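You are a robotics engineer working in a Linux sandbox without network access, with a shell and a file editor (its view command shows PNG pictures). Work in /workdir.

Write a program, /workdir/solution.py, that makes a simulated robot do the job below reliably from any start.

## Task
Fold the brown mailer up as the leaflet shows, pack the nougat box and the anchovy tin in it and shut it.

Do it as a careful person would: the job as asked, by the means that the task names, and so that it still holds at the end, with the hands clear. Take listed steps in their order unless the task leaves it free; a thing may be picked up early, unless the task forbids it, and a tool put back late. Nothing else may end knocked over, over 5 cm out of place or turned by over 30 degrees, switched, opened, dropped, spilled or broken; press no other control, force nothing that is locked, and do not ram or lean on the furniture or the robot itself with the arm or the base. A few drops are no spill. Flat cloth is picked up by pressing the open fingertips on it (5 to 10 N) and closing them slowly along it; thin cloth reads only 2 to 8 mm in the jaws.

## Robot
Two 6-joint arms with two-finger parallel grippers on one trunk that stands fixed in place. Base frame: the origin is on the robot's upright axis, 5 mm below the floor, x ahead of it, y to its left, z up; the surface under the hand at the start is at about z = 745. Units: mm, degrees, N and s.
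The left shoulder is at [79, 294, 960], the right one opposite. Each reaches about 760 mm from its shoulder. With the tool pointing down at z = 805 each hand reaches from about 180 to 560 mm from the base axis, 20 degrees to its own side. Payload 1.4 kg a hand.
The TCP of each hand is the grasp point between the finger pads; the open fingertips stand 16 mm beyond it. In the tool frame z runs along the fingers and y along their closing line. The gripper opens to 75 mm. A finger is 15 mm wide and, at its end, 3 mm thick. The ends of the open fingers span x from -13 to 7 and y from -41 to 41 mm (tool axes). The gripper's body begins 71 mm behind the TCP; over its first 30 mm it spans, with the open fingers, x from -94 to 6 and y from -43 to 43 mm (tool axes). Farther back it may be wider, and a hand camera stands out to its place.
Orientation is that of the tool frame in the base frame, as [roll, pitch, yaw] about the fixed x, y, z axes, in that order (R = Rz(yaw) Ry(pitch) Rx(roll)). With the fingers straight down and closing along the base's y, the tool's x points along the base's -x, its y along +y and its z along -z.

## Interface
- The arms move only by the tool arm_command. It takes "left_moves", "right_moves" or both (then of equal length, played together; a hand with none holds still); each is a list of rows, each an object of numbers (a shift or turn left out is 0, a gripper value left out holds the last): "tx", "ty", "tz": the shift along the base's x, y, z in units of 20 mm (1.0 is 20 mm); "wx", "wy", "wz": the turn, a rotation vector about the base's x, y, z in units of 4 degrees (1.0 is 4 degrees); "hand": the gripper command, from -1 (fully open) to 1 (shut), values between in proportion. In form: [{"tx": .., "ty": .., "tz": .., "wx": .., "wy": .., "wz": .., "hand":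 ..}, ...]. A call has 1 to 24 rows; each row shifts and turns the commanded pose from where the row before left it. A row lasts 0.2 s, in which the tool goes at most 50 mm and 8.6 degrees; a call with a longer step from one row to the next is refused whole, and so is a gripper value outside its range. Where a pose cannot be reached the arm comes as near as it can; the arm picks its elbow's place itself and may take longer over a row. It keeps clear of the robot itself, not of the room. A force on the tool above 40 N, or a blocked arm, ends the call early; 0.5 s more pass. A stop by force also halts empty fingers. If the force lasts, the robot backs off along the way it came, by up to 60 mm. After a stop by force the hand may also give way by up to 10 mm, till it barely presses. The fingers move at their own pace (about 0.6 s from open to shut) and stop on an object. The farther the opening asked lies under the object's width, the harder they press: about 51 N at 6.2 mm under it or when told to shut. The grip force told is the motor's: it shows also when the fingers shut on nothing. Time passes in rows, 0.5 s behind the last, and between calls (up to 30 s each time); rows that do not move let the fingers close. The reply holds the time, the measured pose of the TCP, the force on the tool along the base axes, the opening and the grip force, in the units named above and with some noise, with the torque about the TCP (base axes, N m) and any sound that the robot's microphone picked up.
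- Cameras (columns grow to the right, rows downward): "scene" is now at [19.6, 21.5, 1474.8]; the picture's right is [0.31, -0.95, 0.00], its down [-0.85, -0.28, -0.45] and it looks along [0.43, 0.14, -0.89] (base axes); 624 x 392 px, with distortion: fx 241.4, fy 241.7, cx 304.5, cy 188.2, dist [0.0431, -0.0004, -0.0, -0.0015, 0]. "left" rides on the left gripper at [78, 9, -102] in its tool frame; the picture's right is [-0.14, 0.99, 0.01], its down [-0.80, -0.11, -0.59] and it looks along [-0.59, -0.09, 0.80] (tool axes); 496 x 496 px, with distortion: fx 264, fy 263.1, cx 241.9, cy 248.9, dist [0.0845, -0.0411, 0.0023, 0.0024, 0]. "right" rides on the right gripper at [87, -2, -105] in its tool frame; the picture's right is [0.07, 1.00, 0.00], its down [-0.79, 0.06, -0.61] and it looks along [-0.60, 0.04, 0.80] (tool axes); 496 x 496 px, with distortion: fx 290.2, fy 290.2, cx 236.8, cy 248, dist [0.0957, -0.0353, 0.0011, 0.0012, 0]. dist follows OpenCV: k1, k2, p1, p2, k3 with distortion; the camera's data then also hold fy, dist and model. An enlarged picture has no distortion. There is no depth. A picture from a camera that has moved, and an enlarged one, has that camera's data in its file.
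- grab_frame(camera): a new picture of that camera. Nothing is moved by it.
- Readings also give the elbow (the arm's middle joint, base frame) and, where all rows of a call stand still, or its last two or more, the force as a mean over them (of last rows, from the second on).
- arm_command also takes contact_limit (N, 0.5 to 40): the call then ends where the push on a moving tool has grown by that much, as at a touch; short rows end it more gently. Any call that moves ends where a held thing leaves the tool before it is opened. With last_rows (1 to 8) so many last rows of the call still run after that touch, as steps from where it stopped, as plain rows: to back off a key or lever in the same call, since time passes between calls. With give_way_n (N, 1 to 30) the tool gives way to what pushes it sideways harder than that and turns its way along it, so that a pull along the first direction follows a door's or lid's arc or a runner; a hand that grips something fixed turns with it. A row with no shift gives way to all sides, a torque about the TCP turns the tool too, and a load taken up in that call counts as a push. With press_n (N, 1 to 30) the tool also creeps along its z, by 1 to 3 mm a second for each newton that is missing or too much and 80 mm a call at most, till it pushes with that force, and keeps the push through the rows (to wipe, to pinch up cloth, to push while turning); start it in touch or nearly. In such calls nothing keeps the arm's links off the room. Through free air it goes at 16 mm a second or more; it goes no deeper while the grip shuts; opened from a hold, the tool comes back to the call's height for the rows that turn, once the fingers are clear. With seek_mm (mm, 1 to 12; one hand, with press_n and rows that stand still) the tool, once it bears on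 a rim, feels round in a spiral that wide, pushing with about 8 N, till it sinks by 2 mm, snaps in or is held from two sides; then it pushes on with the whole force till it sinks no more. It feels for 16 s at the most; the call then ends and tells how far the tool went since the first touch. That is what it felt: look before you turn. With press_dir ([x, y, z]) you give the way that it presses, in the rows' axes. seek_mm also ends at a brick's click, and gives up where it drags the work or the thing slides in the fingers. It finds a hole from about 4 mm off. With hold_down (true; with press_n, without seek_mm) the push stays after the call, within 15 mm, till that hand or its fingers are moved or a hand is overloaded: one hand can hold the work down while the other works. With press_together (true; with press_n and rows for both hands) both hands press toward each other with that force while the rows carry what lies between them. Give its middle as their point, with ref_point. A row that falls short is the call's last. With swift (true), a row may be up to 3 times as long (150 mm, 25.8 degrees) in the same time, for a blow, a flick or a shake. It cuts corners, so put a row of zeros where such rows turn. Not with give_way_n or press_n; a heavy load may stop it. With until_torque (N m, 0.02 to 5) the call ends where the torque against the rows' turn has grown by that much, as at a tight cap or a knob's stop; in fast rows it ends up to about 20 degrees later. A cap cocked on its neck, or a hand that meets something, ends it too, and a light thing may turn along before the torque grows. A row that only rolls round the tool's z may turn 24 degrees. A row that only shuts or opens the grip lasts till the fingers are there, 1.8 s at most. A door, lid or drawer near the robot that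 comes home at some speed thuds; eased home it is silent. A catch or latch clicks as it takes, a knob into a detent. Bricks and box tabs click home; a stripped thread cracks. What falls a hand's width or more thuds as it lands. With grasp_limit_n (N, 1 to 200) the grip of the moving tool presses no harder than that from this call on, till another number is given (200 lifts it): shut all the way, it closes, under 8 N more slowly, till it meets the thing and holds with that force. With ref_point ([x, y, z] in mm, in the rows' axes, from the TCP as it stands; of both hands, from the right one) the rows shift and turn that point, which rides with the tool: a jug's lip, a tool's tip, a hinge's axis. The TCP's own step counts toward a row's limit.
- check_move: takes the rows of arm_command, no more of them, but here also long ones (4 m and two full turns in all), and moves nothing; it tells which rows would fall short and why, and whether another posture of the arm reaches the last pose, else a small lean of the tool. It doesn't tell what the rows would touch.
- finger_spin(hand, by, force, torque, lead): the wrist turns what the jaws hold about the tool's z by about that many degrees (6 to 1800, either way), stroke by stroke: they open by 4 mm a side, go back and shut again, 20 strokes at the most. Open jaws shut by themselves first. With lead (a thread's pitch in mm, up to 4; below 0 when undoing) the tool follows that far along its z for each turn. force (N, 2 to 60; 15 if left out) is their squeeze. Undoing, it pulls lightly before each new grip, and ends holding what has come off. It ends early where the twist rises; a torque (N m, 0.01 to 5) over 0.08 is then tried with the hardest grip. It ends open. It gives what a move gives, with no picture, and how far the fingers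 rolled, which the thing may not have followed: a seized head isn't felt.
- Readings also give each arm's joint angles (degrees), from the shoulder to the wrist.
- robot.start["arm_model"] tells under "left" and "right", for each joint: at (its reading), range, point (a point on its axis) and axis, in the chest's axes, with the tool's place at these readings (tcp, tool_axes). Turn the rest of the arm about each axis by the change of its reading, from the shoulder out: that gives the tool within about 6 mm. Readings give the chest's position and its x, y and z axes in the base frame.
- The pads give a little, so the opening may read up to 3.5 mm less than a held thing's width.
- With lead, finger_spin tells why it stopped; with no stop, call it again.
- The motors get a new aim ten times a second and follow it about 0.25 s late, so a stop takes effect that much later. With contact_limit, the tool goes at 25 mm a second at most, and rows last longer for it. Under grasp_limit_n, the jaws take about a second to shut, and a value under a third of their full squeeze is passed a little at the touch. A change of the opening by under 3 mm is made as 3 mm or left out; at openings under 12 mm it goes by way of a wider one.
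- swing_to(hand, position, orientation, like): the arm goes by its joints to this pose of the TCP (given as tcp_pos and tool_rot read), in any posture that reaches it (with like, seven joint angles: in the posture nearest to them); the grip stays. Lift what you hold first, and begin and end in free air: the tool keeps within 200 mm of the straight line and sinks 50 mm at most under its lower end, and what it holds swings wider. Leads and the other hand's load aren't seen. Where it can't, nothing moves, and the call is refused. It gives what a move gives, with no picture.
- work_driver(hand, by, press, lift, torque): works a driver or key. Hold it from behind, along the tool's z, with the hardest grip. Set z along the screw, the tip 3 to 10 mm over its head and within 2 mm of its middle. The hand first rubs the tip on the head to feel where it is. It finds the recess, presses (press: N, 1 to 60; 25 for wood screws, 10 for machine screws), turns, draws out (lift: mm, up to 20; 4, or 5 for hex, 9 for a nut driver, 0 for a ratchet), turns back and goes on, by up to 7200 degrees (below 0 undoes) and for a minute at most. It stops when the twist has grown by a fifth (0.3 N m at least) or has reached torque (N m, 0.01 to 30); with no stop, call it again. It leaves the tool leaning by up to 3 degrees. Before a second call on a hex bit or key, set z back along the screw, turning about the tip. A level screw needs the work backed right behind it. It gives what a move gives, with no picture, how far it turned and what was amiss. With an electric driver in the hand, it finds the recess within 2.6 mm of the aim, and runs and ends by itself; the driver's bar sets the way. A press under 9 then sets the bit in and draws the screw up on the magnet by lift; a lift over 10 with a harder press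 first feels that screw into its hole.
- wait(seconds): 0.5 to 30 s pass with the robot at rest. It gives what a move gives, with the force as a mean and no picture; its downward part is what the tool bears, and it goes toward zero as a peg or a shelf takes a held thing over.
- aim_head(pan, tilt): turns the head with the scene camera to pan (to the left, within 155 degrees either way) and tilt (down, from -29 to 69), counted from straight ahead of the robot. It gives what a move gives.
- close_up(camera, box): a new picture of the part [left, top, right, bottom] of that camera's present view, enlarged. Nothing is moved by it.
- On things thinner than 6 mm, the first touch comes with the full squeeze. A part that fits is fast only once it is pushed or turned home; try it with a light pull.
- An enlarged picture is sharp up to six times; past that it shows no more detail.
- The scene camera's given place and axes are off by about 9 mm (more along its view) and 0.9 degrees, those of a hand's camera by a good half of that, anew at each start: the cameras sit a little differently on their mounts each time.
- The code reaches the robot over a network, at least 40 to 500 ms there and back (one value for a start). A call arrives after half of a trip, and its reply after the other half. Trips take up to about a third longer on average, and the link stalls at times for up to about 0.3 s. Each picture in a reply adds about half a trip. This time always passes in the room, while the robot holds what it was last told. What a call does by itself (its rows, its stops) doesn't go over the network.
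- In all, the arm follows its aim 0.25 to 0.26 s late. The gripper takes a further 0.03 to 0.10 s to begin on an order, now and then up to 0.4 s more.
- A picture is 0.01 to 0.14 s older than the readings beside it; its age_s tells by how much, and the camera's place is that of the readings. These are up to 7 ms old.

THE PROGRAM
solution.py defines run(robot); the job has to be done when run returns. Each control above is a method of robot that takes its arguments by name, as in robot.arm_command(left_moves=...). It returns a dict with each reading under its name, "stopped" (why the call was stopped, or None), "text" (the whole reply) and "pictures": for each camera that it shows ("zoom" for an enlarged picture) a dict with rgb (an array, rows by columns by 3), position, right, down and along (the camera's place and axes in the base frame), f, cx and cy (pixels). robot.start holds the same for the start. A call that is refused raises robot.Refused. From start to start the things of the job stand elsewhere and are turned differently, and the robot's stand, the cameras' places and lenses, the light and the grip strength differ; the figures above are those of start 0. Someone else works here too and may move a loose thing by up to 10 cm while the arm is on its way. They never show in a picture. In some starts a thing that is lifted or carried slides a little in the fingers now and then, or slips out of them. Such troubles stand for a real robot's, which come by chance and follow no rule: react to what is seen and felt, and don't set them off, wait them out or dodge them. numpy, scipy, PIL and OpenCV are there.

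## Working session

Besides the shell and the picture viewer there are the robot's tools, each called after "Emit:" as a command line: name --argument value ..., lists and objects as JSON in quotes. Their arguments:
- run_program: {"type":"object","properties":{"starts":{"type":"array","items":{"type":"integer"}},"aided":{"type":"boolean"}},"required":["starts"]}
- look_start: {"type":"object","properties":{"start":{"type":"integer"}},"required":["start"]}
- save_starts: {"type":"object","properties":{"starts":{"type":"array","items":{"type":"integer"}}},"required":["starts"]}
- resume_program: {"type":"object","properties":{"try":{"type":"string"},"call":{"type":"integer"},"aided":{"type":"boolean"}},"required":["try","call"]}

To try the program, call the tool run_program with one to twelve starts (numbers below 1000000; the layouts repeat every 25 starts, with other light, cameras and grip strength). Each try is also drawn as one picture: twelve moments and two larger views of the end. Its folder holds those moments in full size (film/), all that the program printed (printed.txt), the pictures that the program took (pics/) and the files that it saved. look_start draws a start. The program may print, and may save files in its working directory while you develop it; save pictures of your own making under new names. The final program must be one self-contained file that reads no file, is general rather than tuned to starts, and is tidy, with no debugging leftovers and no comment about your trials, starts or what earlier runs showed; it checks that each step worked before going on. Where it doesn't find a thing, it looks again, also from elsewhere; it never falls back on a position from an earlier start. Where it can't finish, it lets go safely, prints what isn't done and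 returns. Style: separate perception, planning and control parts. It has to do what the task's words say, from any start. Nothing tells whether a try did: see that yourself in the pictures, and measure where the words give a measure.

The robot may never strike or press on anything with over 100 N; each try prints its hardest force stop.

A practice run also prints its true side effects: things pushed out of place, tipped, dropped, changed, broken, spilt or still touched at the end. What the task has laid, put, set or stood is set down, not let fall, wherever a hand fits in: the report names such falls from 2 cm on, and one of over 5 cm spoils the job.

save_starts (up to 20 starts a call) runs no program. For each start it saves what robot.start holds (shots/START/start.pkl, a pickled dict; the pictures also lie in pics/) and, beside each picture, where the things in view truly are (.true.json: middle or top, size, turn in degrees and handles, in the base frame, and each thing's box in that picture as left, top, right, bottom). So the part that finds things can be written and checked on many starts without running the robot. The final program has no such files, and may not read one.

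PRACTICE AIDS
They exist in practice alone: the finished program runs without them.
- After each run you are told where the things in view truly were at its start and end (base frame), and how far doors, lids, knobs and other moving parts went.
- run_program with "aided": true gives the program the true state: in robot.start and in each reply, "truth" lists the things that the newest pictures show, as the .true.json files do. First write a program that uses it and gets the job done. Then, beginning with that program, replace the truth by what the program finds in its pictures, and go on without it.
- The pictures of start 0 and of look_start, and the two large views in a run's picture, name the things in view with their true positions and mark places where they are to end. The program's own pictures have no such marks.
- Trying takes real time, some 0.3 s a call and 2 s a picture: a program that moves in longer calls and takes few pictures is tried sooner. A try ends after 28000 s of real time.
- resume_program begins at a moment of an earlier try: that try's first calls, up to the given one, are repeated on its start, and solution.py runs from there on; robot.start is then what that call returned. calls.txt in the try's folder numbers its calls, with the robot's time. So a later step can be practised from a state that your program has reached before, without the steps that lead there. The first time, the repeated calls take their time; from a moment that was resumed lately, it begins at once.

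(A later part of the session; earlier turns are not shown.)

```bash
cd /workdir && cat src/b_perception.py
```

```text
# ======================================================================================
# Perception
# ======================================================================================

def blur(image, sigma):
    return cv2.GaussianBlur(image, (0, 0), sigma)


def sample(image, pixels):
    pixels = np.float32(pixels)
    return cv2.remap(image, pixels[..., 0], pixels[..., 1], cv2.INTER_LINEAR)


def fill(image, polygons, value):
    for polygon in polygons:
        cv2.fillPoly(image, [np.int32(np.clip(polygon, -4000, 4000) * 16)], value, shift=4)
    return image


def grow(mask, radius):
    return cv2.dilate(np.uint8(mask), cv2.getStructuringElement(cv2.MORPH_ELLIPSE, (2 * radius + 1,) * 2)) > 0


def tint(rgb, first, second):
    """How much stronger one colour is than another, whatever the brightness."""
    return np.log((rgb[..., first] + 8) / (rgb[..., second] + 8))


@dataclass
class View:
    """A picture without distortion, and the camera's place and axes."""
    rgb: np.ndarray
    K: np.ndarray
    p: np.ndarray
    R: np.ndarray

    @classmethod
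    def of(cls, picture):
        K = np.array([[picture["f"], 0, picture["cx"]], [0, picture.get("fy", picture["f"]), picture["cy"]], [0, 0, 1]])
        rgb = np.float32(picture["rgb"])
        if "dist" in picture:
            rgb = cv2.undistort(rgb, K, vec(*picture["dist"]))
        axes = np.column_stack([picture[key] for key in ("right", "down", "along")])
        return cls(rgb, K, vec(*picture["position"]), Rotation.from_matrix(axes).as_matrix())

    def remounted(self, mount):
        """The same picture with the camera shifted and turned in its own axes."""
        return replace(self, p=self.p + self.R @ mount[:3], R=self.R @ rot(mount[3:]))

    def on_arm(self, model, q):
        """A hand camera's picture with the camera where the arm's model puts it."""
        (p0, R0), (tip, R) = forward(model.hand, q), model.pose(q)
        return replace(self, p=tip + R @ ((self.p - p0) @ R0 - FINGERTIP), R=R @ R0.T @ self.R).remounted(model.mount)

    def mount_of(self, other):
        return np.r_[(other.p - self.p) @ self.R, rotvec(self.R.T @ other.R)]

    def project(self, points):
        rays = (points - self.p) @ self.R @ self.K.T
        return rays[..., :2] / np.maximum(rays[..., 2:], 1e-3)

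    def on_level(self, height):
        """The point at this height that each pixel sees."""
        v, u = np.indices(self.rgb.shape[:2])
        rays = np.dstack([u, v, np.ones_like(u)]) @ (self.R @ np.linalg.inv(self.K)).T
        return self.p + rays * (height - self.p[2]) / np.minimum(rays[..., 2:], -0.01)

    def shows(self, pixels, margin=4):
        return np.all((pixels > margin) & (pixels < vec(*self.rgb.shape[1::-1]) - 1 - margin), axis=-1)


@dataclass
class Grid:
    """A raster on a level plane. Its columns run along x and its rows along y."""
    centre: np.ndarray
    extent: tuple
    cell: float

    def __post_init__(self):
        x, y = (np.arange(-int(side / 2 / self.cell), int(side / 2 / self.cell) + 1) * self.cell for side in self.extent)
        self.points = self.centre + x[None, :, None] * X + y[:, None, None] * Y

    def pixels(self, points):
        return (points - self.points[0, 0])[..., :2] / self.cell

    def mask(self, polygons):
        return fill(np.zeros(self.points.shape[:2], np.uint8), map(self.pixels, polygons), 1) > 0

    def picture(self, view, image=None):
        return sample(view.rgb if image is None else image, view.project(self.points))


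# --- Finding things by shape and colour

def match_shape(grid, image, shape, rim, yaws, allowed=True):
    """The contrast, place and turn at which a shape is most above the rim round it."""
    size = 2 * (max(np.linalg.norm(polygon, axis=1).max() for polygon in shape) + rim + grid.cell)
    stamp, best = Grid(np.zeros(3), (size, size), grid.cell), (-np.inf,)
    for yaw in yaws:
        inside = stamp.mask([polygon @ rot(yaw * Z).T for polygon in shape])
        around = grow(inside, int(round(rim / grid.cell))) & ~inside
        contrast = allowed * cv2.filter2D(image, -1, np.float32(inside / inside.sum() - around / around.sum()))
        index = np.unravel_index(contrast.argmax(), contrast.shape)
        if contrast[index] > best[0]:
            best = (contrast[index], grid.points[index], yaw)
    return best


def find_blank(view, height):
    grid = Grid(vec(480, 0, height), (900, 1400), 5)
    contrast, centre, yaw = match_shape(grid, tint(grid.picture(view), 0, 2), [panel.outline for panel in PANELS.values()],
                                        20, range(-180, 180, 4))
    return Mailer(centre, yaw) if contrast > 0.15 else None


def find_packet(view, name, around, extent, cell, table=None):
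    """Looks for a packet that stands at the height of a point and within some extent round it."""
    ware = WARES[name]
    grid = Grid(around + ware.size[2] * Z, extent, cell)
    allowed = view.shows(view.project(grid.points), 10) & (table is None or table.support(grid.points) > -10)
    image = tint(grid.picture(view), *ware.channels)
    image = np.tanh(np.maximum(image - np.median(image[allowed]) - 0.05, 0) / 0.4)
    yaw = match_shape(grid, image, ware.marks, 5, range(0, 180, 4), allowed)[2]
    contrast, top, yaw = match_shape(grid, image, ware.marks, 5, range(yaw - 3, yaw + 4), allowed)
    find_packet.contrast = contrast
    if contrast < 0.5 / cell:
        return None
    for _ in range(2):
        top, yaw = fit_label(view, ware, top, yaw)
    return Packet(name, top - ware.size[2] * Z, yaw)


def fit_label(view, ware, top, yaw):
    """Shifts and turns a packet a little, till its own sides and its label's lie on edges in the picture."""
    patch, shifts = Grid(np.zeros(3), (190, 100), 0.5), np.arange(-20, 20.1, 0.5)
    scales = 1 + ware.variation * np.linspace(-1, 1, 25)[:, None]

    def fit(turn):
        R = rot(turn * Z)
        colour = blur(np.log(sample(view.rgb, view.project(top + patch.points @ R.T)) + 25), 1.2)
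        strength, shift = 0, np.zeros(3)
        for axis in (0, 1):
            steps = np.tanh(np.linalg.norm(np.gradient(colour, axis=1 - axis), axis=2) / 0.3)
            within = abs(patch.points[..., 1 - axis]) < ware.label[1 - axis] / 2
            profile = (steps * within).sum(axis=axis) / within.sum(axis=axis)
            places = np.unique(patch.points[..., axis])
            sides = np.outer((-0.5, 0.5), (ware.label[axis], ware.size[axis])).reshape(4, 1, 1) * scales
            weights = np.where(sides * unit((top - view.p)[:2]).dot(R[:2, axis]) < -0.5 * abs(sides), 0.4, 1)  # the near end may be hidden
            fits = (weights * np.log(np.interp(shifts + sides, places, profile) + 0.05)).sum(axis=0).max(axis=0)
            strength, shift[axis] = strength + fits.max(), shifts[fits.argmax()]
        return strength, top + R @ shift, turn

    return max(map(fit, yaw + np.arange(-2, 3)), key=lambda result: result[0])[1:]


class Table:
    """The speckled top: how far it reaches, and what stands on it or beside it."""

    def __init__(self, views, mailer):
        self.height = mailer.centre[2] - CARD / 2
        self.grid = grid = Grid(vec(470, 0, self.height), (780, 1400), 5)
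        speckle, brown = np.zeros((2, *grid.points.shape[:2]), np.float32)
        for view in views:
            light = view.rgb.mean(axis=2)
            shown = view.shows(view.project(grid.points))
            speckle[shown] = grid.picture(view, ndimage.median_filter(blur(abs(blur(light, 1) - blur(light, 2.5)), 1), 13))[shown]
            brown[shown] = grid.picture(view, tint(blur(view.rgb, 2), 0, 2))[shown]
        blank = grow(grid.mask(mailer.outlines()), 3)
        ring = grow(blank, 6) & ~blank
        level = speckle / np.median(speckle[ring])
        bare = (level > 0.5) & (level < 2.3) & (abs(brown - np.median(brown[ring])) < 0.13)
        parts, _ = ndimage.label(grow(~grow(~(bare | blank), 4), 4))
        self.open = parts == np.bincount(parts[blank]).argmax()
        hull = cv2.convexHull(np.argwhere(grow(~grow(~self.open | blank, 3), 3))[:, ::-1].astype(np.int32))
        self.top = fill(np.zeros(blank.shape, np.uint8), [hull], 1) > 0
        self.depth = self.signed_distance(self.top)
        spots = grid.points[self.open]
        self.backward = min(map(heading, range(-45, 46)), key=lambda direction: np.ptp(spots @ direction))
        self.back = max(spots @ self.backward)
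        self.clear_of([])

    def signed_distance(self, mask):
        return self.grid.cell * np.float32(ndimage.distance_transform_edt(mask) - ndimage.distance_transform_edt(~mask))

    def clear_of(self, packets):
        """Takes all that is not open table, save these packets and the air in front of the table, for an obstacle."""
        self.open |= grow(self.grid.mask([packet.rim for packet in packets]), 5)
        in_front = np.cumsum(self.depth > 40, axis=1) == 0
        in_front &= ~in_front[:, -1:] & (self.grid.points[..., 0] > 110)
        self.distance = self.signed_distance(~grow(~grow(self.open | in_front, 6), 6))

    def lookup(self, image, points):
        return ndimage.map_coordinates(image, self.grid.pixels(np.atleast_2d(points)).T[::-1], order=1, mode="nearest").T

    def support(self, points):
        """How far points lie inside the table's edge."""
        return self.lookup(self.depth, points)

    def room(self, points):
        """How far points lie from the nearest obstacle."""
        return self.lookup(self.distance, points)

    def headroom(self, points):
        """The same for points in the air. The leaflet leans away, but a sill juts out over the table's back edge."""
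        return np.minimum(self.room(points) + 0.45 * (points[..., 2] - self.height), self.back - points @ self.backward - 30)


# --- The mailer's edges in a picture

class Blank:
    """Points along the panels' outlines, and a raster that tells which panel lies where."""
    grid = Grid(vec(0, 80, 0), (470, 420), 0.5)

    def __init__(self):
        self.labels = np.full(self.grid.points.shape[:2], -1, np.int32)
        rows = []
        for index, panel in enumerate(PANELS.values()):
            self.labels[self.grid.mask([panel.outline])] = index
            for a, b in zip(panel.outline, np.roll(panel.outline, -1, 0)):
                count = int(np.linalg.norm(b - a) / 4.5)
                rows += [(index, a + (i + 0.5) / count * (b - a), np.cross(unit(b - a), Z)) for i in range(count)]
        self.panel, self.point, self.normal = map(np.array, zip(*rows))
        neighbour = self.label_at(self.point + 0.8 * self.normal)
        self.crease = np.where(neighbour < 0, 0, np.maximum(neighbour, self.panel))  # 0 for a cut edge
        self.carries = np.array([[name in carried_by(crease) for crease in CREASES] for name in PANELS])

    def label_at(self, points):
        x, y = np.moveaxis(np.clip(self.grid.pixels(points) + 0.5, 0, vec(*self.labels.shape[::-1]) - 1).astype(int), -1, 0)
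        return self.labels[y, x]


BLANK = Blank()
PLATFORM_SHADE = 215  # up to this x the robot's own platform hides the table from the head


@dataclass
class Edges:
    """Points on the mailer's visible edges."""
    panel: np.ndarray
    point: np.ndarray
    pixel: np.ndarray
    across: np.ndarray  # the direction across the edge in the picture, away from the panel
    gain: np.ndarray  # pixels in that direction for each mm along x, y and z
    length: np.ndarray
    fluted: np.ndarray  # the cut through the card's flutes is seen
    outer: np.ndarray  # there is no card beyond it

    @property
    def share(self):
        """The lengths, shared out where several edges fall on one line in the picture."""
        pairs = cKDTree(self.pixel).query_pairs(9, output_type="ndarray")
        i, j = np.r_[pairs, pairs[:, ::-1]].T
        apart = self.pixel[j] - self.pixel[i]
        near = (1 - np.linalg.norm(apart, axis=1) / 9) * np.exp(-(np.sum(apart * self.across[i], axis=1) / 4.5) ** 2)
        return self.length / np.maximum(1, (self.length + np.bincount(i, near * self.length[j], len(self.length))) / 9)


class CardPicture:
    """What a view shows of brown card, and how well a state of the mailer fits that."""

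    def __init__(self, view, mailer, table=None):
        self.view = view
        rgb = blur(view.rgb, 1.0)
        brown = tint(blur(rgb, 1.5), 0, 2)
        near = grow(self.silhouette(mailer), 30) & (rgb.max(axis=2) > 30)
        split = brown[near].mean()
        for _ in range(4):
            split = (np.median(brown[near & (brown <= split)]) + np.median(brown[near & (brown >= split)])) / 2
        grey = np.median(rgb[near & (brown <= split)], axis=0)
        warmth = rgb[..., 0] - rgb[..., 2] * grey[0] / grey[2]
        warmth /= np.median(warmth[near & (brown >= split)])
        light = blur(view.rgb[..., 0] + view.rgb[..., 1], 0.6)
        zigzag = np.sqrt(np.maximum(cv2.cornerMinEigenVal(light / np.median(light[near & (brown >= split)]), 3), 0))
        self.card, self.screened = np.float32(brown > split - 0.05), np.zeros_like(brown)
        if table:
            below = view.on_level(table.height)
            self.card[(table.support(below) < 0) | (table.room(below) < 0)] = 0.5
            self.screened[below[..., 0] < PLATFORM_SHADE] = 1
        on_card = np.clip(4 * blur(warmth, 2), 0, 1)
        shading = np.gradient(np.log(blur(light, 0.9) + 40))[::-1]
        self.features = [*np.gradient(warmth)[::-1], *(on_card * feature for feature in (*shading, blur(zigzag, 1.2)))]

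    def silhouette(self, mailer):
        outlines = [self.view.project(outline) for outline in mailer.outlines()]
        return fill(np.zeros(self.view.rgb.shape[:2], np.uint8), outlines, 1)

    def edges(self, mailer, silhouette=None):
        view, own = self.view, BLANK.panel
        R, t = map(np.array, zip(*mailer.placements().values()))
        middle = np.einsum("nij,nj->ni", R[own], BLANK.point) + t[own]
        outward = np.einsum("nij,nj->ni", R[own], BLANK.normal)
        sight = (view.p - middle) / np.linalg.norm(view.p - middle, axis=1, keepdims=True)
        face = np.sign(np.sum(R[own, :, 2] * sight, axis=1))
        bend = face * vec(0, *(mailer.angles[name] for name in CREASES))[BLANK.crease]
        cut_seen = (BLANK.crease == 0) * np.sum(outward * sight, axis=1)
        fluted = (cut_seen > 0.55) & (abs(BLANK.normal[:, 1]) > 0.8)
        lit_cut = (cut_seen > 0) * np.clip(1.5 * outward[:, 2], 0, 1)
        point = middle + CARD / 2 * ((face * np.where(fluted, 0, 1 - 2 * lit_cut))[:, None] * R[own, :, 2]
                                     - np.clip(bend / 90, -0.7, 1)[:, None] * outward)
        pixel = view.project(point)
        along = view.project(point + np.cross(R[own, :, 2], outward)) - pixel
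        length = np.linalg.norm(along, axis=1) + 1e-9
        across = along[:, ::-1] * (1, -1) / length[:, None]
        across *= np.sign(np.sum(across * (view.project(point + outward) - pixel), axis=1))[:, None]
        rows = view.K @ view.R.T
        gain = (across @ rows[:2] - np.sum(across * pixel, axis=1)[:, None] * rows[2]) / ((point - view.p) @ rows[2])[:, None]

        eye, local = (view.p - t)[:, None] @ R, (point + 4 * sight - t[:, None]) @ R
        index, hidden = np.arange(len(R))[:, None], np.zeros(len(own), bool)
        for level in (-CARD / 2, CARD / 2):
            share = (eye[..., 2] - level) / (eye[..., 2] - local[..., 2] + 1e-9)
            hit = BLANK.label_at(eye + share[..., None] * (local - eye)) == index
            hidden |= np.any(hit & (share > 0) & (share < 1) & (index != own), axis=0)
        keep = ~hidden & view.shows(pixel) & ((BLANK.crease == 0) | (abs(bend) > 35))
        silhouette = self.silhouette(mailer) if silhouette is None else silhouette
        beyond = sample(silhouette, pixel[:, None] + vec(3.5, 6)[:, None] * across[:, None])
        slit = (BLANK.crease == 0) & (abs(BLANK.point[:, 1]) < 58) & (abs(BLANK.point[:, 1]) > 55) & beyond.any(axis=1)
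        keep &= (fluted | ~slit) & (sample(self.screened, pixel[None])[0] == 0)
        return Edges(*(a[keep] for a in (own, point, pixel, across, gain, 4.5 * length, fluted, ~beyond.any(axis=1))))

    def response(self, edges, offsets):
        """How much the picture looks like each edge, at these offsets across it. A clear edge gives 1 or more."""
        pixels = edges.pixel[:, None] + offsets[:, None] * edges.across[:, None]
        values = np.dstack([sample(feature, pixels) for feature in self.features])
        drop = -np.sum(values[..., :2] * edges.across[:, None], axis=2)
        step = abs(np.sum(values[..., 2:4] * edges.across[:, None], axis=2))
        return np.where(edges.fluted[:, None], values[..., 4] / 0.07, np.where(edges.outer[:, None], drop / 0.1, step / 0.06))

    def locate(self, edges, reach):
        """The offset of the best match for each edge, and a weight for it."""
        offsets = np.arange(-reach - 1, reach + 1.1, 0.5)
        response = self.response(edges, offsets)
        best = np.argmax(response * (1 - 0.5 * (offsets / (reach + 1)) ** 2), axis=1)
        inner = np.clip(best, 1, len(offsets) - 2)
        a, b, c = (response[np.arange(len(best)), inner + i] for i in (-1, 0, 1))
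        fraction = np.clip(0.25 * (a - c) / np.minimum(a - 2 * b + c, -1e-6), -0.7, 0.7)
        return offsets[inner] + fraction, (best == inner) * np.clip(1.5 * b - 0.5, 0, 1) * np.where(edges.outer | edges.fluted, 1, 0.3)

    def support(self, edges):
        return np.clip(self.response(edges, vec(-1.4, 0, 1.4)).max(axis=1), 0, 1)

    def score(self, mailer):
        """The length of the edges that the picture bears out, and the card that the silhouette covers."""
        silhouette = self.silhouette(mailer)
        edges = self.edges(mailer, silhouette)
        covered = cv2.countNonZero(silhouette) * (2 * cv2.mean(self.card, silhouette)[0] - 1)
        return np.sum(edges.share * (self.support(edges) - 0.6)) + covered / 12


def robust_step(slopes, offsets, weights, scale, spreads, errors):
    """The step that best explains the offsets, without straying from a guess by many times its spread."""
    step = np.zeros(len(spreads))
    for narrowing in (4, 2, 1, 1, 1):
        trust = weights / ((narrowing * scale) ** 2 + (offsets - slopes @ step) ** 2) / 10
        information = slopes.T @ (trust[:, None] * slopes)
        step = np.linalg.solve(information + np.diag(spreads ** -2.0), slopes.T @ (trust * offsets) - errors / spreads ** 2)
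    return step, information


def locate_camera(view, mailer, reaches=(40, 30, 20, 12, 7, 4, 2, 2)):
    """The view with the camera where the mailer's edges put it, how well they fix it, and the share that fits."""
    picture = CardPicture(view, mailer)
    for reach in reaches:
        now, edges = picture.view, picture.edges(mailer)
        slopes = -np.c_[edges.gain @ now.R, np.radians(np.cross(edges.point - now.p, edges.gain)) @ now.R]
        step, information = robust_step(slopes, *picture.locate(edges, reach), reach / 6, np.repeat([30.0, 4.0], 3), view.mount_of(now))
        picture.view = now.remounted(step)
    return picture.view, information, picture.support(picture.edges(mailer)).mean()


def refine(picture, guess, locked=()):
    """Moves the mailer and its creases onto the edges in the pictures."""
    def values(mailer):
        return vec(*mailer.centre[:2], mailer.yaw, *(mailer.angles[name] for name in CREASES))

    mailer = guess
    spreads = vec(20, 20, 10, *(0.01 if name in locked else 8 for name in CREASES))
    for reach in (10, 6, 4, 2.5, 2):
        placed, edges = mailer.placements(), picture.edges(mailer)
        axes = np.array([placed[name][0] @ PANELS[name].axis for name in CREASES])
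        hinges = np.array([placed[name][0] @ PANELS[name].crease + placed[name][1] for name in CREASES])
        moment = np.radians(np.cross(edges.point - mailer.centre, edges.gain))
        folds = moment @ axes.T + edges.gain @ np.radians(np.cross(hinges - mailer.centre, axes)).T
        slopes = np.c_[edges.gain[:, :2], moment[:, 2], folds * BLANK.carries[edges.panel]]
        step, _ = robust_step(slopes, *picture.locate(edges, reach), reach / 5, spreads, values(mailer) - values(guess))
        x, y, yaw, *angles = values(mailer) + step
        mailer = Mailer(vec(x, y, guess.centre[2]), yaw, {name: max(angle, LEAST_ANGLE[name]) for name, angle in zip(CREASES, angles)})
    return mailer


def slid_onto_card(picture, guess):
    """The guess, slid and turned over the table to where its silhouette best covers the card."""
    view, fits = picture.view, []
    card = cv2.resize(picture.card, None, fx=0.25, fy=0.25, interpolation=cv2.INTER_AREA)
    card = cv2.copyMakeBorder(card, 36, 36, 36, 36, cv2.BORDER_CONSTANT, value=0.5)
    slopes = (view.project(guess.centre + [X, Y]) - view.project(guess.centre)).T
    for turn in range(-40, 41, 4):
        turned = replace(guess, yaw=guess.yaw + turn)
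        inside = picture.silhouette(turned)[2::4, 2::4]
        _, fit, _, place = cv2.minMaxLoc(cv2.matchTemplate(card - 0.5, np.float32(2.0 * inside - grow(inside, 4)), cv2.TM_CCORR))
        fits.append((fit, replace(turned, centre=guess.centre + vec(*np.linalg.solve(slopes, 4 * (vec(*place) - 36)), 0))))
    return max(fits, key=lambda pair: pair[0])[1]


def other_folds(mailer, crease):
    """Series of states with one crease at other angles. In the second the next panel keeps its direction."""
    following = [name for name in CREASES if PANELS[name].parent == crease and PANELS[name].axis @ PANELS[crease].axis > 0.9]
    for counter in [[]] + [following] * len(following):
        total = sum(mailer.angles[name] for name in [crease] + counter)
        states = [mailer.folded({crease: angle, **{name: max(total - angle, LEAST_ANGLE[name]) for name in counter}})
                  for angle in range(LEAST_ANGLE[crease], 150, 4)]
        yield [state for state in states if np.vstack(state.outlines())[:, 2].min() > mailer.centre[2] - 12]


def track(picture, guesses, moved=(), locked=()):
    """The state of the mailer that best fits the picture, and the share of its edges that are borne out."""
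    def merit(mailer):
        return picture.score(mailer) - min(sum(abs(mailer.angles[name] - guess.angles[name]) for name in CREASES) for guess in guesses) / 2

    best = max((refine(picture, start, locked) for guess in guesses for start in (guess, slid_onto_card(picture, guess))), key=merit)
    for _ in range(3):
        before = merit(best)
        for index, crease in enumerate(CREASES):
            edges = picture.edges(best)
            own = BLANK.carries[edges.panel, index]
            doubtful = np.sum((edges.length * (0.75 - picture.support(edges)))[own]) > 0
            if crease in moved or doubtful and crease not in locked:
                starts = [max(states, key=merit) for states in other_folds(best, crease) if states]
                best = max([best] + [refine(picture, start, locked) for start in starts], key=merit)
        if merit(best) < before + 15:
            break
    edges = picture.edges(best)
    return best, np.average(picture.support(edges), weights=edges.length)


# --- Calibration

def calibrate(model, sightings, blank):
    """The arm's model that best explains its camera's pictures of the flat blank, and each picture's misfit."""
    spreads = np.repeat([3, 20, 1.5, 6, 0.6], [6, 3, 4, 3, 3])
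    slack = np.diag(np.repeat([1.0, 0.2], 3) ** 2)
    fixes = []
    for view, q in sightings:
        located, information, support = locate_camera(view.on_arm(model, q), blank)
        if support > 0.45:
            covariance = np.linalg.inv(information + 1e-6 * np.eye(6)) + slack
            fixes.append((view, q, located, np.linalg.inv(np.linalg.cholesky(covariance))))

    def model_of(x):
        return ArmModel(model.hand, *np.split(x * spreads, (6, 9, 13)))

    def errors(x):
        trial = model_of(x)
        return np.concatenate([x] + [weigh @ located.mount_of(view.on_arm(trial, q)) for view, q, located, weigh in fixes])

    fit = least_squares(errors, np.r_[model.offsets, model.shift, model.flex, model.mount] / spreads, loss="soft_l1", f_scale=2, max_nfev=10)
    return model_of(fit.x), np.sqrt(np.mean(fit.fun[len(spreads):].reshape(-1, 6) ** 2, axis=1))


class Eyes:
    """Takes pictures and gives them the cameras' true places."""

    def __init__(self, body):
        self.body, self.mount, self.frame = body, np.zeros(6), None

    def aim(self, pan=5, tilt=62):
        self.body.call("aim_head", pan=pan, tilt=tilt)

    def whole(self):
        self.frame = View.of(self.body.call("grab_frame", camera="scene")["pictures"]["scene"])
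        return self.frame.remounted(self.mount)

    def zoom(self, points, margin=30):
        pixels = self.frame.remounted(self.mount).project(np.reshape(points, (-1, 1, 3)) + rectangle(2 * margin, 2 * margin))
        size = vec(*self.frame.rgb.shape[1::-1])
        box = np.r_[np.clip(pixels.min(axis=(0, 1)), 0, size - 40), np.clip(pixels.max(axis=(0, 1)), 40, size)]
        return View.of(self.body.call("close_up", camera="scene", box=box.tolist())["pictures"]["zoom"]).remounted(self.mount)

    def sighting(self, arm):
        self.body.wait(0.5)
        return View.of(self.body.call("grab_frame", camera=arm.hand)["pictures"][arm.hand]), arm.joints

    def from_hand(self, arm):
        view, q = self.sighting(arm)
        return view.on_arm(arm.model, q)

    def level_on(self, guess):
        """Corrects the head camera's tilt by the flat blank. Gives the blank's place, or None if it doesn't fit."""
        view = self.zoom(np.vstack(guess.outlines()))
        located, _, support = locate_camera(view, guess)
        if support < 0.7:
            return None
        turn = rotvec(view.R @ located.R.T)[2]
        self.mount = self.frame.mount_of(replace(view, R=rot(turn * Z) @ located.R))
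        return Mailer(view.p + rot(turn * Z) @ (guess.centre - located.p), guess.yaw + turn)
```

```bash
cd /workdir && cat src/e_hands.py
```

```text
# ======================================================================================
# Control: what the hands do to the mailer and the goods
# ======================================================================================

CREASE_SET = 0.58  # a crease that is held bent for some seconds keeps this share of the bend


class Hands:
    """The single operations. Each starts from the mailer as last seen and leaves it as it is expected to be."""

    def __init__(self, body):
        self.body = body
        self.left, self.right = self.body.arms["left"], self.body.arms["right"]
        self.mailer = None

    # --- Basic moves

    def travel(self, arm, way, height=150):
        """Waypoints through free air to a pose, passing over the work at this height or more."""
        level = self.mailer.centre[2] + height
        return [replace(arm.aloft(arm.goal, level), speed=35), replace(arm.aloft(way, level), speed=40, by_joints=True),
                replace(way, speed=30)]

    def rest(self, *arms):
        away = [arm for arm in arms or (self.left, self.right) if np.linalg.norm(arm.goal.p - READY[arm.hand]) > 1]
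        if away:
            self.body.move({arm: self.travel(arm, Way(READY[arm.hand], DOWN), 200) for arm in away})
        for arm in away:
            if arm.astray:
                self.body.swing(arm, READY[arm.hand])

    def stand_aside(self):
        """Takes both hands out of the head's view of the table."""
        self.body.move({arm: [Way(vec(290, 420 * SIDE[hand], 1110), tilted(hand, 0, 60, 25), speed=45, by_joints=True)]
                        for hand, arm in self.body.arms.items()})

    def withdraw(self):
        """Lets go of whatever the hands hold or press, and draws them back."""
        for arm in sorted((self.left, self.right), key=lambda arm: np.linalg.norm(arm.load)):
            for _ in range(3):
                with suppress(Trouble):
                    here = arm.aloft(arm.here, 0)
                    arm.move(replace(here, rows=3, **SLACK), Way(width=min(75, arm.opening + 14 * (arm.opening > 1.5)), rows=4),
                             arm.aloft(here.back(70, speed=10), 0))
                    self.rest(arm)
                    break

    def expect(self, angles):
        self.mailer = self.mailer.folded(angles)

    def press(self, arm, way, force=20):
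        arm.move(*self.travel(arm, way.above(15)), replace(way, speed=6), Way(force=-force * Z, rows=4))

    def lift_off(self, arm):
        arm.move(Way(rows=4, **SLACK), arm.goal.above(15, speed=8))

    def take(self, arm, grip, opening=55, approach=45):
        """Closes the jaws on a panel's faces."""
        way = grip.way(self.mailer, width=opening, **SLACK)
        arm.move(way.back(approach), replace(way, speed=12), Way(width=0, rows=5), Way(rows=3), grasp_limit_n=35)
        if not 0.8 < arm.opening < 9:
            raise Trouble(f"the jaws missed the {grip.panel}")

    def carry(self, arm, grip, state, **load):
        state = self.mailer.folded(state) if isinstance(state, dict) else state
        arm.move(*grip.path(self.mailer, state, arm.load[:3], **load))
        self.mailer = state

    def let_go(self, arm, opening=40, retreat=45):
        arm.move(Way(rows=3, **SLACK), Way(width=opening, rows=3), Way(), arm.goal.back(retreat, speed=15))

    def pry_up(self, arm, name, goal, along=0.0):
        """Raises a flat flap off the table by rocking the spanning jaws about the finger at its crease."""
        span = Span.across(self.mailer, name, along)
        down = span.way(-3, 75, width=75)
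        angle = self.mailer.angles[name]
        arm.move(*self.travel(arm, down.above(12 + span.depth * sin(angle))), Way(), replace(down, speed=4),
                 span.way(-3, 75, 22, 3, rows=3), Way())
        while angle < goal:
            arm.move(span.way(-3, span.depth * cos(angle) + 4, 24, 3 if angle < 5 else 0, width=0), Way(rows=8), grasp_limit_n=12)
            opening = arm.opening
            stroke = min(13 + 1.2 * angle, 55)
            arm.move(*span.swing(-3, stroke, opening, 24, stroke / 16))
            self.body.wait(4)
            self.note(f"stroke {opening} {self.body.readings[arm.hand+'_grip_force']}", arm, 1)
            slipped = arm.opening < opening - 15
            arm.move(span.way(stroke, 72, 16, width=72, rows=3), Way())
            if slipped:
                break
            angle += 0.9 * (CREASE_SET * (angle + stroke + 3) - angle)
            arm.move(*span.swing(stroke, -3, 72, 16))
        arm.move(Way(rows=3, **SLACK), arm.goal.back(8, speed=4), arm.goal.back(65, speed=20))
        self.expect({name: angle})

    def push_round(self, arm, push, goal, tool=None, dwell=6, most=22):
        """Pushes a panel round to an angle, as hard as it takes, and holds it there for the crease to set."""
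        effort, ahead = np.zeros(3), push.angle_of(arm.goal.p)
        for _ in range(50):
            angle = push.angle_of(arm.here.p)
            lag = push.lag(arm.here.p, ahead)
            effort = np.clip(effort + np.clip(0.17 * (lag - np.clip(lag, -1, 1) * (0, 1.5, 1.5)), -1.5, 1.5), -3, (most, 3, 3))
            ahead = min(ahead + 12, angle + 20, goal)
            arm.move(Way(push.at(ahead), tool and tool(ahead), push.frame(ahead) @ effort, rows=2))
            angle > 125 and self.trace(f"{angle:.0f}/{effort[0]:.0f}")
            dwell -= angle > goal - 5 or effort[0] == most
            if dwell < 0:
                break
        self.note("pushed", arm, 1)
        rest = CREASE_SET * angle
        arm.move(*[Way(push.at(a), tool and tool(a), max(0, a - rest) / (angle - rest) * push.frame(a) @ effort)
                   for a in np.linspace(angle, rest - 8, 10)])

    def drag(self, paths, goal):
        """Slides and turns the flat blank under two fingertips."""
        plans = dict(zip((self.left, self.right), paths))
        self.body.move({arm: self.travel(arm, ways[0].above(15, **SLACK), 80) for arm, ways in plans.items()})
        self.body.move({arm: [replace(ways[0], speed=5, **SLACK), Way(force=-7 * Z, rows=3)] for arm, ways in plans.items()})
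        self.body.follow({arm: ways + ways[-1:] * 2 for arm, ways in plans.items()}, most=vec(4, 4, 0))
        self.note(f"drag {(paths[0][0].p-self.mailer.centre)@self.mailer.axes} to {goal.centre[:2]} {goal.yaw:.0f}", self.left), self.note(f"drag {(paths[1][0].p-self.mailer.centre)@self.mailer.axes}", self.right)
        self.body.move({arm: [replace(arm.aloft(arm.here, 0), rows=3, **SLACK), arm.aloft(arm.here, goal.centre[2] + 30)] for arm in plans})
        self.mailer = goal

    # --- The folds

    def push_front_wall(self):
        arm, axes = self.right, self.mailer.axes
        push = Push.on(self.mailer, "front wall", (-30, -102))

        def tool(angle):
            return axes @ rot(np.interp(angle, (60, 150), (58, 28)) * X) @ rot(-22 * Y) @ DOWN

        self.hold_base(self.left, (-25, 15), 35)
        outside = Way(self.mailer.at(-30, -135, 0), tool(0), width=0)
        arm.move(*self.travel(arm, outside.above(25), 120), replace(outside, speed=5),
                 Way(self.mailer.at(-30, -98, 0), force=-1.5 * Z, speed=5), Way(rows=2), Way(push.at(18), speed=4, **SLACK))
        self.push_round(arm, push, 162, tool, most=14)
        arm.move(arm.goal.back(60))
        self.lift_off(self.left)
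        self.expect({"front wall": 90, "left front ear": -38, "right front ear": -38})

    def hold_base(self, arm, point, lean, pitch=20):
        self.press(arm, Way(self.mailer.at(*point, CARD / 2), rot(-SIDE[arm.hand] * lean * X) @ rot(-pitch * Y) @ DOWN, width=0), 24)

    def lift_lid(self):
        arm = self.left
        self.expect({"tuck": self.mailer.angles["tuck"] + 10})
        grip = Grip("tuck", (0, 247), -60, -1)
        arm.move(*self.travel(arm, grip.way(self.mailer).back(45), 70))
        self.take(arm, grip, 45)
        for wall, lid, tuck, pull, pause in ((8, 2, 33, 6, 0), (45, 15, 5, 7, 3), (80, 15, -15, 7, 5), (48, 8, -8, 0, 0)):
            along = self.mailer.axes @ vec(0, cos(wall + lid + 15), sin(wall + lid + 15))
            self.carry(arm, grip, {"back wall": wall, "lid": lid, "tuck": tuck}, force=pull * along)
            if pause:
                self.body.wait(pause)
        self.let_go(arm, retreat=75)

    def push_back_wall(self):
        arm, axes = self.left, self.mailer.axes
        push = Push.on(self.mailer, "back wall", (-10, 109))
        start = Way(push.at(max(45, self.mailer.angles["back wall"] - 10)) + 15 * axes[:, 1], axes @ rot(-58 * X) @ rot(-22 * Y) @ DOWN, width=0)
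        behind = replace(start, p=self.mailer.at(-10, 260, 60))
        over = behind.above(110, R=rot(25 * axes[:, 0]) @ start.R)
        arm.move(*self.travel(arm, over, 230), behind, replace(start, speed=15))
        self.push_round(arm, push, 162, dwell=7, most=20)
        arm.move(behind, over)
        self.expect({"back wall": 87, "lid": -44, "tuck": 0, "left back ear": -35, "right back ear": -35})

    def raise_back_wall(self):
        self.hold_base(self.right, (-15, -13), 18)
        if self.mailer.angles["back wall"] < 35:
            self.lift_lid()
            self.note("lifted", self.left, 2)
        self.push_back_wall()
        self.lift_off(self.right)

    def shift(self, stages):
        """Slides the mailer over the table by its front wall, which is set upright by that."""
        arm, grip = self.left, Grip("front wall", (-25, -85), 80, 1)
        arm.move(*self.travel(arm, grip.way(self.mailer, width=50).back(60), 210))
        self.take(arm, grip)
        if self.mailer.spread:
            self.carry(arm, grip, {"front wall": 92})
        for stage in stages:
            self.carry(arm, grip, replace(stage, angles=self.mailer.angles))
        self.let_go(arm)

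    def fold_ear(self, side, end):
        arm, name = self.body.arms[side], f"{side} {end} ear"
        push = Push.on(self.mailer, name, (-126 * SIDE[side], 67 if end == "back" else -62))

        def tool(angle):
            pitch = np.interp(angle, (0, 100), (17, 0)) if end == "back" else 0
            return rot(25 * unit(np.cross(push.onward(max(angle, 90)), Z))) @ tilted(side, 0, pitch, 75)

        first = self.mailer.angles[name] - 22
        outside = Way(push.at(first, 1.75), tool(first), width=0, speed=12)
        arm.move(*self.travel(arm, outside.back(110), 120), Way(), outside, Way(push.at(first - 4), speed=8))
        self.push_round(arm, push, 146, tool, dwell=5, most=6)
        arm.move(arm.goal.back(75, speed=15))
        self.expect({name: 86})

    def fold_ears(self, side, ends):
        holder = self.body.arms[OTHER[side]]
        self.hold_base(holder, (0, 5), 20, 28)
        for end in ends:
            self.fold_ear(side, end)
        self.lift_off(holder)

    def astride(self, arm, y, z, pitch=30):
        """A pose with the jaws astride the hand's own side of the box."""
        return Way(self.mailer.at(-90.5 * SIDE[arm.hand], y, z), self.mailer.axes @ rot(90 * Z) @ rot(-pitch * Y) @ DOWN)

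    def clamp(self, arm, way, force):
        over = way.above(self.mailer.centre[2] + 75 - way.p[2], width=45)
        arm.move(*self.travel(arm, over), Way(), replace(way, speed=12), Way(width=22, rows=2), Way(width=0, rows=6), Way(rows=4),
                 grasp_limit_n=force)

    def draw_back_wall(self, arm):
        """Draws the back wall upright by its ear, as the lid's weight makes it sag."""
        hinge, upright = self.mailer.at(*PANELS["back wall"].crease), self.astride(arm, 29, 18, 36)
        turns = [rot((wall - 90) * self.mailer.axes[:, 0]) for wall in np.linspace(self.mailer.angles["back wall"], 89, 8)]
        ways = [Way(hinge + turn @ (upright.p - hinge), turn @ upright.R) for turn in turns]
        self.clamp(arm, ways[0], 35)
        arm.move(Way(force=-10 * Z, rows=3), *ways)
        self.body.wait(5)
        self.note("upright", arm, 1)
        self.let_go(arm, 30, 70)
        self.expect({"back wall": 88})

    def roll_side(self, side):
        arm, mailer = self.body.arms[side], self.mailer
        holder = self.body.arms[OTHER[side]]
        out = mailer.axes @ PANELS[f"{side} outer wall"].outward
        axis = np.cross(out, Z)

        def outer_finger(u, z, lean, width=0, inward=0, down=0, torque=0, **details):
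            turn = rot(-lean * axis)
            return Way(mailer.centre + u * out + z * Z - turn @ out * width / 2, turn @ rot((mailer.yaw + 90) * Z) @ rot(-22 * Y) @ DOWN,
                       -inward * out - down * Z, torque * axis, width, **{"speed": 5, "turn": 4, **details})

        def polar(radius, angle, force=0):
            return outer_finger(93.2 + radius * cos(angle), radius * sin(angle), 58, 0, force * sin(angle), -force * cos(angle), speed=8)

        flat, held = mailer.angles[f"{side} outer wall"] < 30, self.astride(holder, 8, 12)
        self.clamp(holder, held, 35)
        self.note("clamped", holder, 1)
        if flat:
            self.body.move({holder: [held.above(34, speed=5)], arm: self.travel(arm, polar(155, 4), 120)})
            self.note("lifted", arm, 1)
            arm.move(polar(105, 6))
        holder.move(replace(held, speed=5), Way(force=-10 * Z, rows=3))
        if flat:
            arm.move(polar(102, 15, 0.5), polar(93, 40, 1), polar(82, 65, 1.5), polar(74, 84, 1.5), Way(rows=15), polar(74, 50))
        else:
            arm.move(*self.travel(arm, polar(110, 20), 120))
        arm.move(polar(48, 35), polar(48, 65, 0.5), polar(48, 82, 1.5))
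        self.note("outer", arm, 2)
        arm.follow([outer_finger(104, 47, 58, width, 1) for width in (15, 24, 32, 39, 46)], grasp_limit_n=40)
        arm.follow([outer_finger(103, 48, lean, 46, 0, 2 * cos(lean), 0.04) for lean in (48, 38, 28, 18, 8, 0)])
        self.note("over", arm, 1)
        arm.follow([outer_finger(98, z, 0, 46, 0.5, 3, 0.04) for z in (42, 35, 28, 21, 18)])
        self.note("down", arm, 1)
        arm.follow([outer_finger(96, 17, 0, width, 1) for width in (38, 30, 22, 15)])
        self.note("shut", arm, 1)
        arm.move(Way(width=0), Way(rows=12))
        self.note("squeezed", arm, 1)
        self.let_go(arm, 30, 70)
        self.note("free", arm, 1)
        self.let_go(holder, 30, 80)
        self.expect(on_side(side, ROLLED))

    def seat_tabs(self, side):
        """Wipes a rolled side down between the pads till both its tabs have clicked."""
        arm = self.body.arms[side]
        way = self.astride(arm, 8, 34)
        self.clamp(arm, way, 9)
        for depth, force in ((6, 6), (12, 12), (20, 16)):
            if self.body.clicks[side] < 2:
                arm.move(way.above(-depth, force=-force * Z, speed=2), Way(rows=3))
                self.note("seat", arm, 1)
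        arm.move(replace(arm.here, rows=3, **SLACK))
        self.let_go(arm, 30, 70)

    def fold_wing(self, side, goal=149):
        arm, name = self.body.arms[side], f"{side} lid wing"
        lid = self.mailer.angles["lid"]

        def finger(wing, give, force=0.0):
            """The wing's edge rides on the finger's flank until it is upright; then the tip wipes it down."""
            turn, shift = self.mailer.folded({name: wing, "lid": lid + give}).placement(name)
            lean = np.interp(wing, (30, 90), (50, 6))
            R = self.mailer.axes @ rot(90 * Z) @ rot(-40 * Y) @ rot(-lean * SIDE[side] * X) @ DOWN
            if wing <= 90:
                p = turn @ vec(-SIDE[side] * 132, 160, 0) + shift + R @ vec(0, 9 * SIDE[side], np.interp(wing, (50, 90), (24, 18)))
            else:
                p = turn @ vec(-SIDE[side] * 118, 158, -4) + shift
            return Way(p, R, force * turn[:, 2], width=0, speed=8)

        holder, under = self.body.arms[OTHER[side]], finger(-12, 0)
        self.clamp(holder, self.astride(holder, -5, 20), 35)
        holder.move(Way(force=-15 * Z, rows=3))
        arm.move(*self.travel(arm, replace(under, p=under.p - 40 * SIDE[side] * self.mailer.axes[:, 0]), 200), under)
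        arm.move(finger(25, 11, 0.5), finger(45, 14, 1), finger(65, 13, 1.5))
        self.note("w65", arm, 1)
        arm.move(finger(90, 6, 2), finger(110, 0, 2.5), finger(130, -8, 2.5), finger(goal, -19, 2.5), Way(rows=20))
        self.note("wend", arm, 1)
        arm.move(finger(140, -18, 1.5), finger(115, -6, 0.5), finger(92, 0), finger(70, 0), finger(70, 0).back(60))
        self.let_go(holder, 30, 70)
        self.expect({name: 93})

    def fold_tuck(self, goal=120):
        arm = self.left
        grip = Grip("tuck", (0, 247), -60, -1)
        self.hold_base(self.right, (0, -15), 12)
        arm.move(*self.travel(arm, grip.way(self.mailer, width=45).back(45), 200))
        self.take(arm, grip, 45)
        wall = self.mailer.angles["back wall"]
        self.carry(arm, grip, {"lid": 108 - goal - wall, "tuck": goal})
        self.body.wait(5)
        self.note("tucked", arm, 2)
        self.carry(arm, grip, {"lid": 30 - wall, "tuck": CREASE_SET * goal})
        self.let_go(arm, 30, 60)
        self.lift_off(self.right)

    def shut(self):
        left, right, mailer = self.left, self.right, self.mailer
        wall, tuck = mailer.angles["back wall"], mailer.angles["tuck"]

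        def on_lid(rise, force=0.0, radius=65):
            turn, shift = mailer.folded({"lid": rise - wall}).placement("lid")
            R = mailer.axes @ rot(-np.interp(rise, (60, 130), (58, 32)) * X) @ rot(-22 * Y) @ DOWN
            return Way(turn @ vec(0, 115 + radius, -4) + shift, R, force * turn[:, 2], width=0, speed=5)

        def on_tuck(rise, bend, force=0.0):
            turn, shift = mailer.folded({"lid": rise - wall, "tuck": bend}).placement("tuck")
            return Way(turn @ vec(0, 252, -4) + shift, mailer.axes @ rot(58 * X) @ rot(-22 * Y) @ DOWN, force * turn[:, 2], width=0, speed=5)

        first = on_lid(wall + mailer.angles["lid"] - 15, radius=85)
        stop = Way(mailer.at(0, -60, 45), mailer.axes @ rot(58 * X) @ rot(-22 * Y) @ DOWN, width=0, speed=5)
        self.body.move({left: [*self.travel(left, replace(first, p=first.p + 45 * mailer.axes[:, 1]), 200), first],
                        right: [*self.travel(right, stop.back(25)), stop]})
        for rise in (45, 65, 85, 105, 120, 138):
            left.move(on_lid(rise, 1, np.interp(rise, (45, 138), (85, 65))), Way(rows=3))
            self.note(f"lid{rise}", left, 1)
        right.move(stop.back(70, speed=15), replace(on_tuck(138, tuck - 25).back(30), speed=15))
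        for bend in (tuck, 85, 100, 112):
            right.move(on_tuck(138, bend, (bend - tuck) / 20), Way())
            self.note(f"tuck{bend:.0f}", right, 1)
        for rise in (145, 152, 159):
            self.body.move({left: [on_lid(rise, 2), Way()], right: [on_tuck(rise, 112, 2), Way()]})
            self.note(f"both{rise}", right, 1)
        right.move(on_tuck(159, 80), on_tuck(159, 80).back(40))
        self.note("in", left, 3)
        for rise, force in ((170, 2), (180, 3), (180, 6), (180, 10)):
            left.move(on_lid(rise, force), Way(rows=8))
            self.note(f"home{rise}", left, 1)
        left.move(Way(rows=4, **SLACK), on_lid(165), on_lid(165).back(60))
        self.expect({"lid": 91, "tuck": 89})

    # --- The goods

    def pick(self, arm, way, lift):
        arm.move(way.above(25, width=75), Way(rows=2), replace(way, speed=8), Way(width=0), Way(rows=8), grasp_limit_n=10)
        self.note("picked", arm, 1)
        if 36 < arm.opening < 55:
            arm.move(replace(lift, speed=8), Way(rows=2))
        if not 36 < arm.opening < 55:
            raise Trouble("the jaws do not hold the packet")

    def put(self, arm, way):
        width = arm.opening
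        if width < 36:
            raise Trouble("the packet has slipped out of the jaws")
        arm.move(way.above(14, speed=9))
        arm.follow([way.above(z, **SLACK) for z in (14, 13, 12, 11, 7, 3, 0, -2, -3, -3)])
        self.note("placed", arm, 1)
        arm.move(Way(rows=3, **SLACK), Way(width=min(75, width + 12), rows=3), Way(), replace(arm.aloft(way, way.p[2] + 70), speed=12))
```

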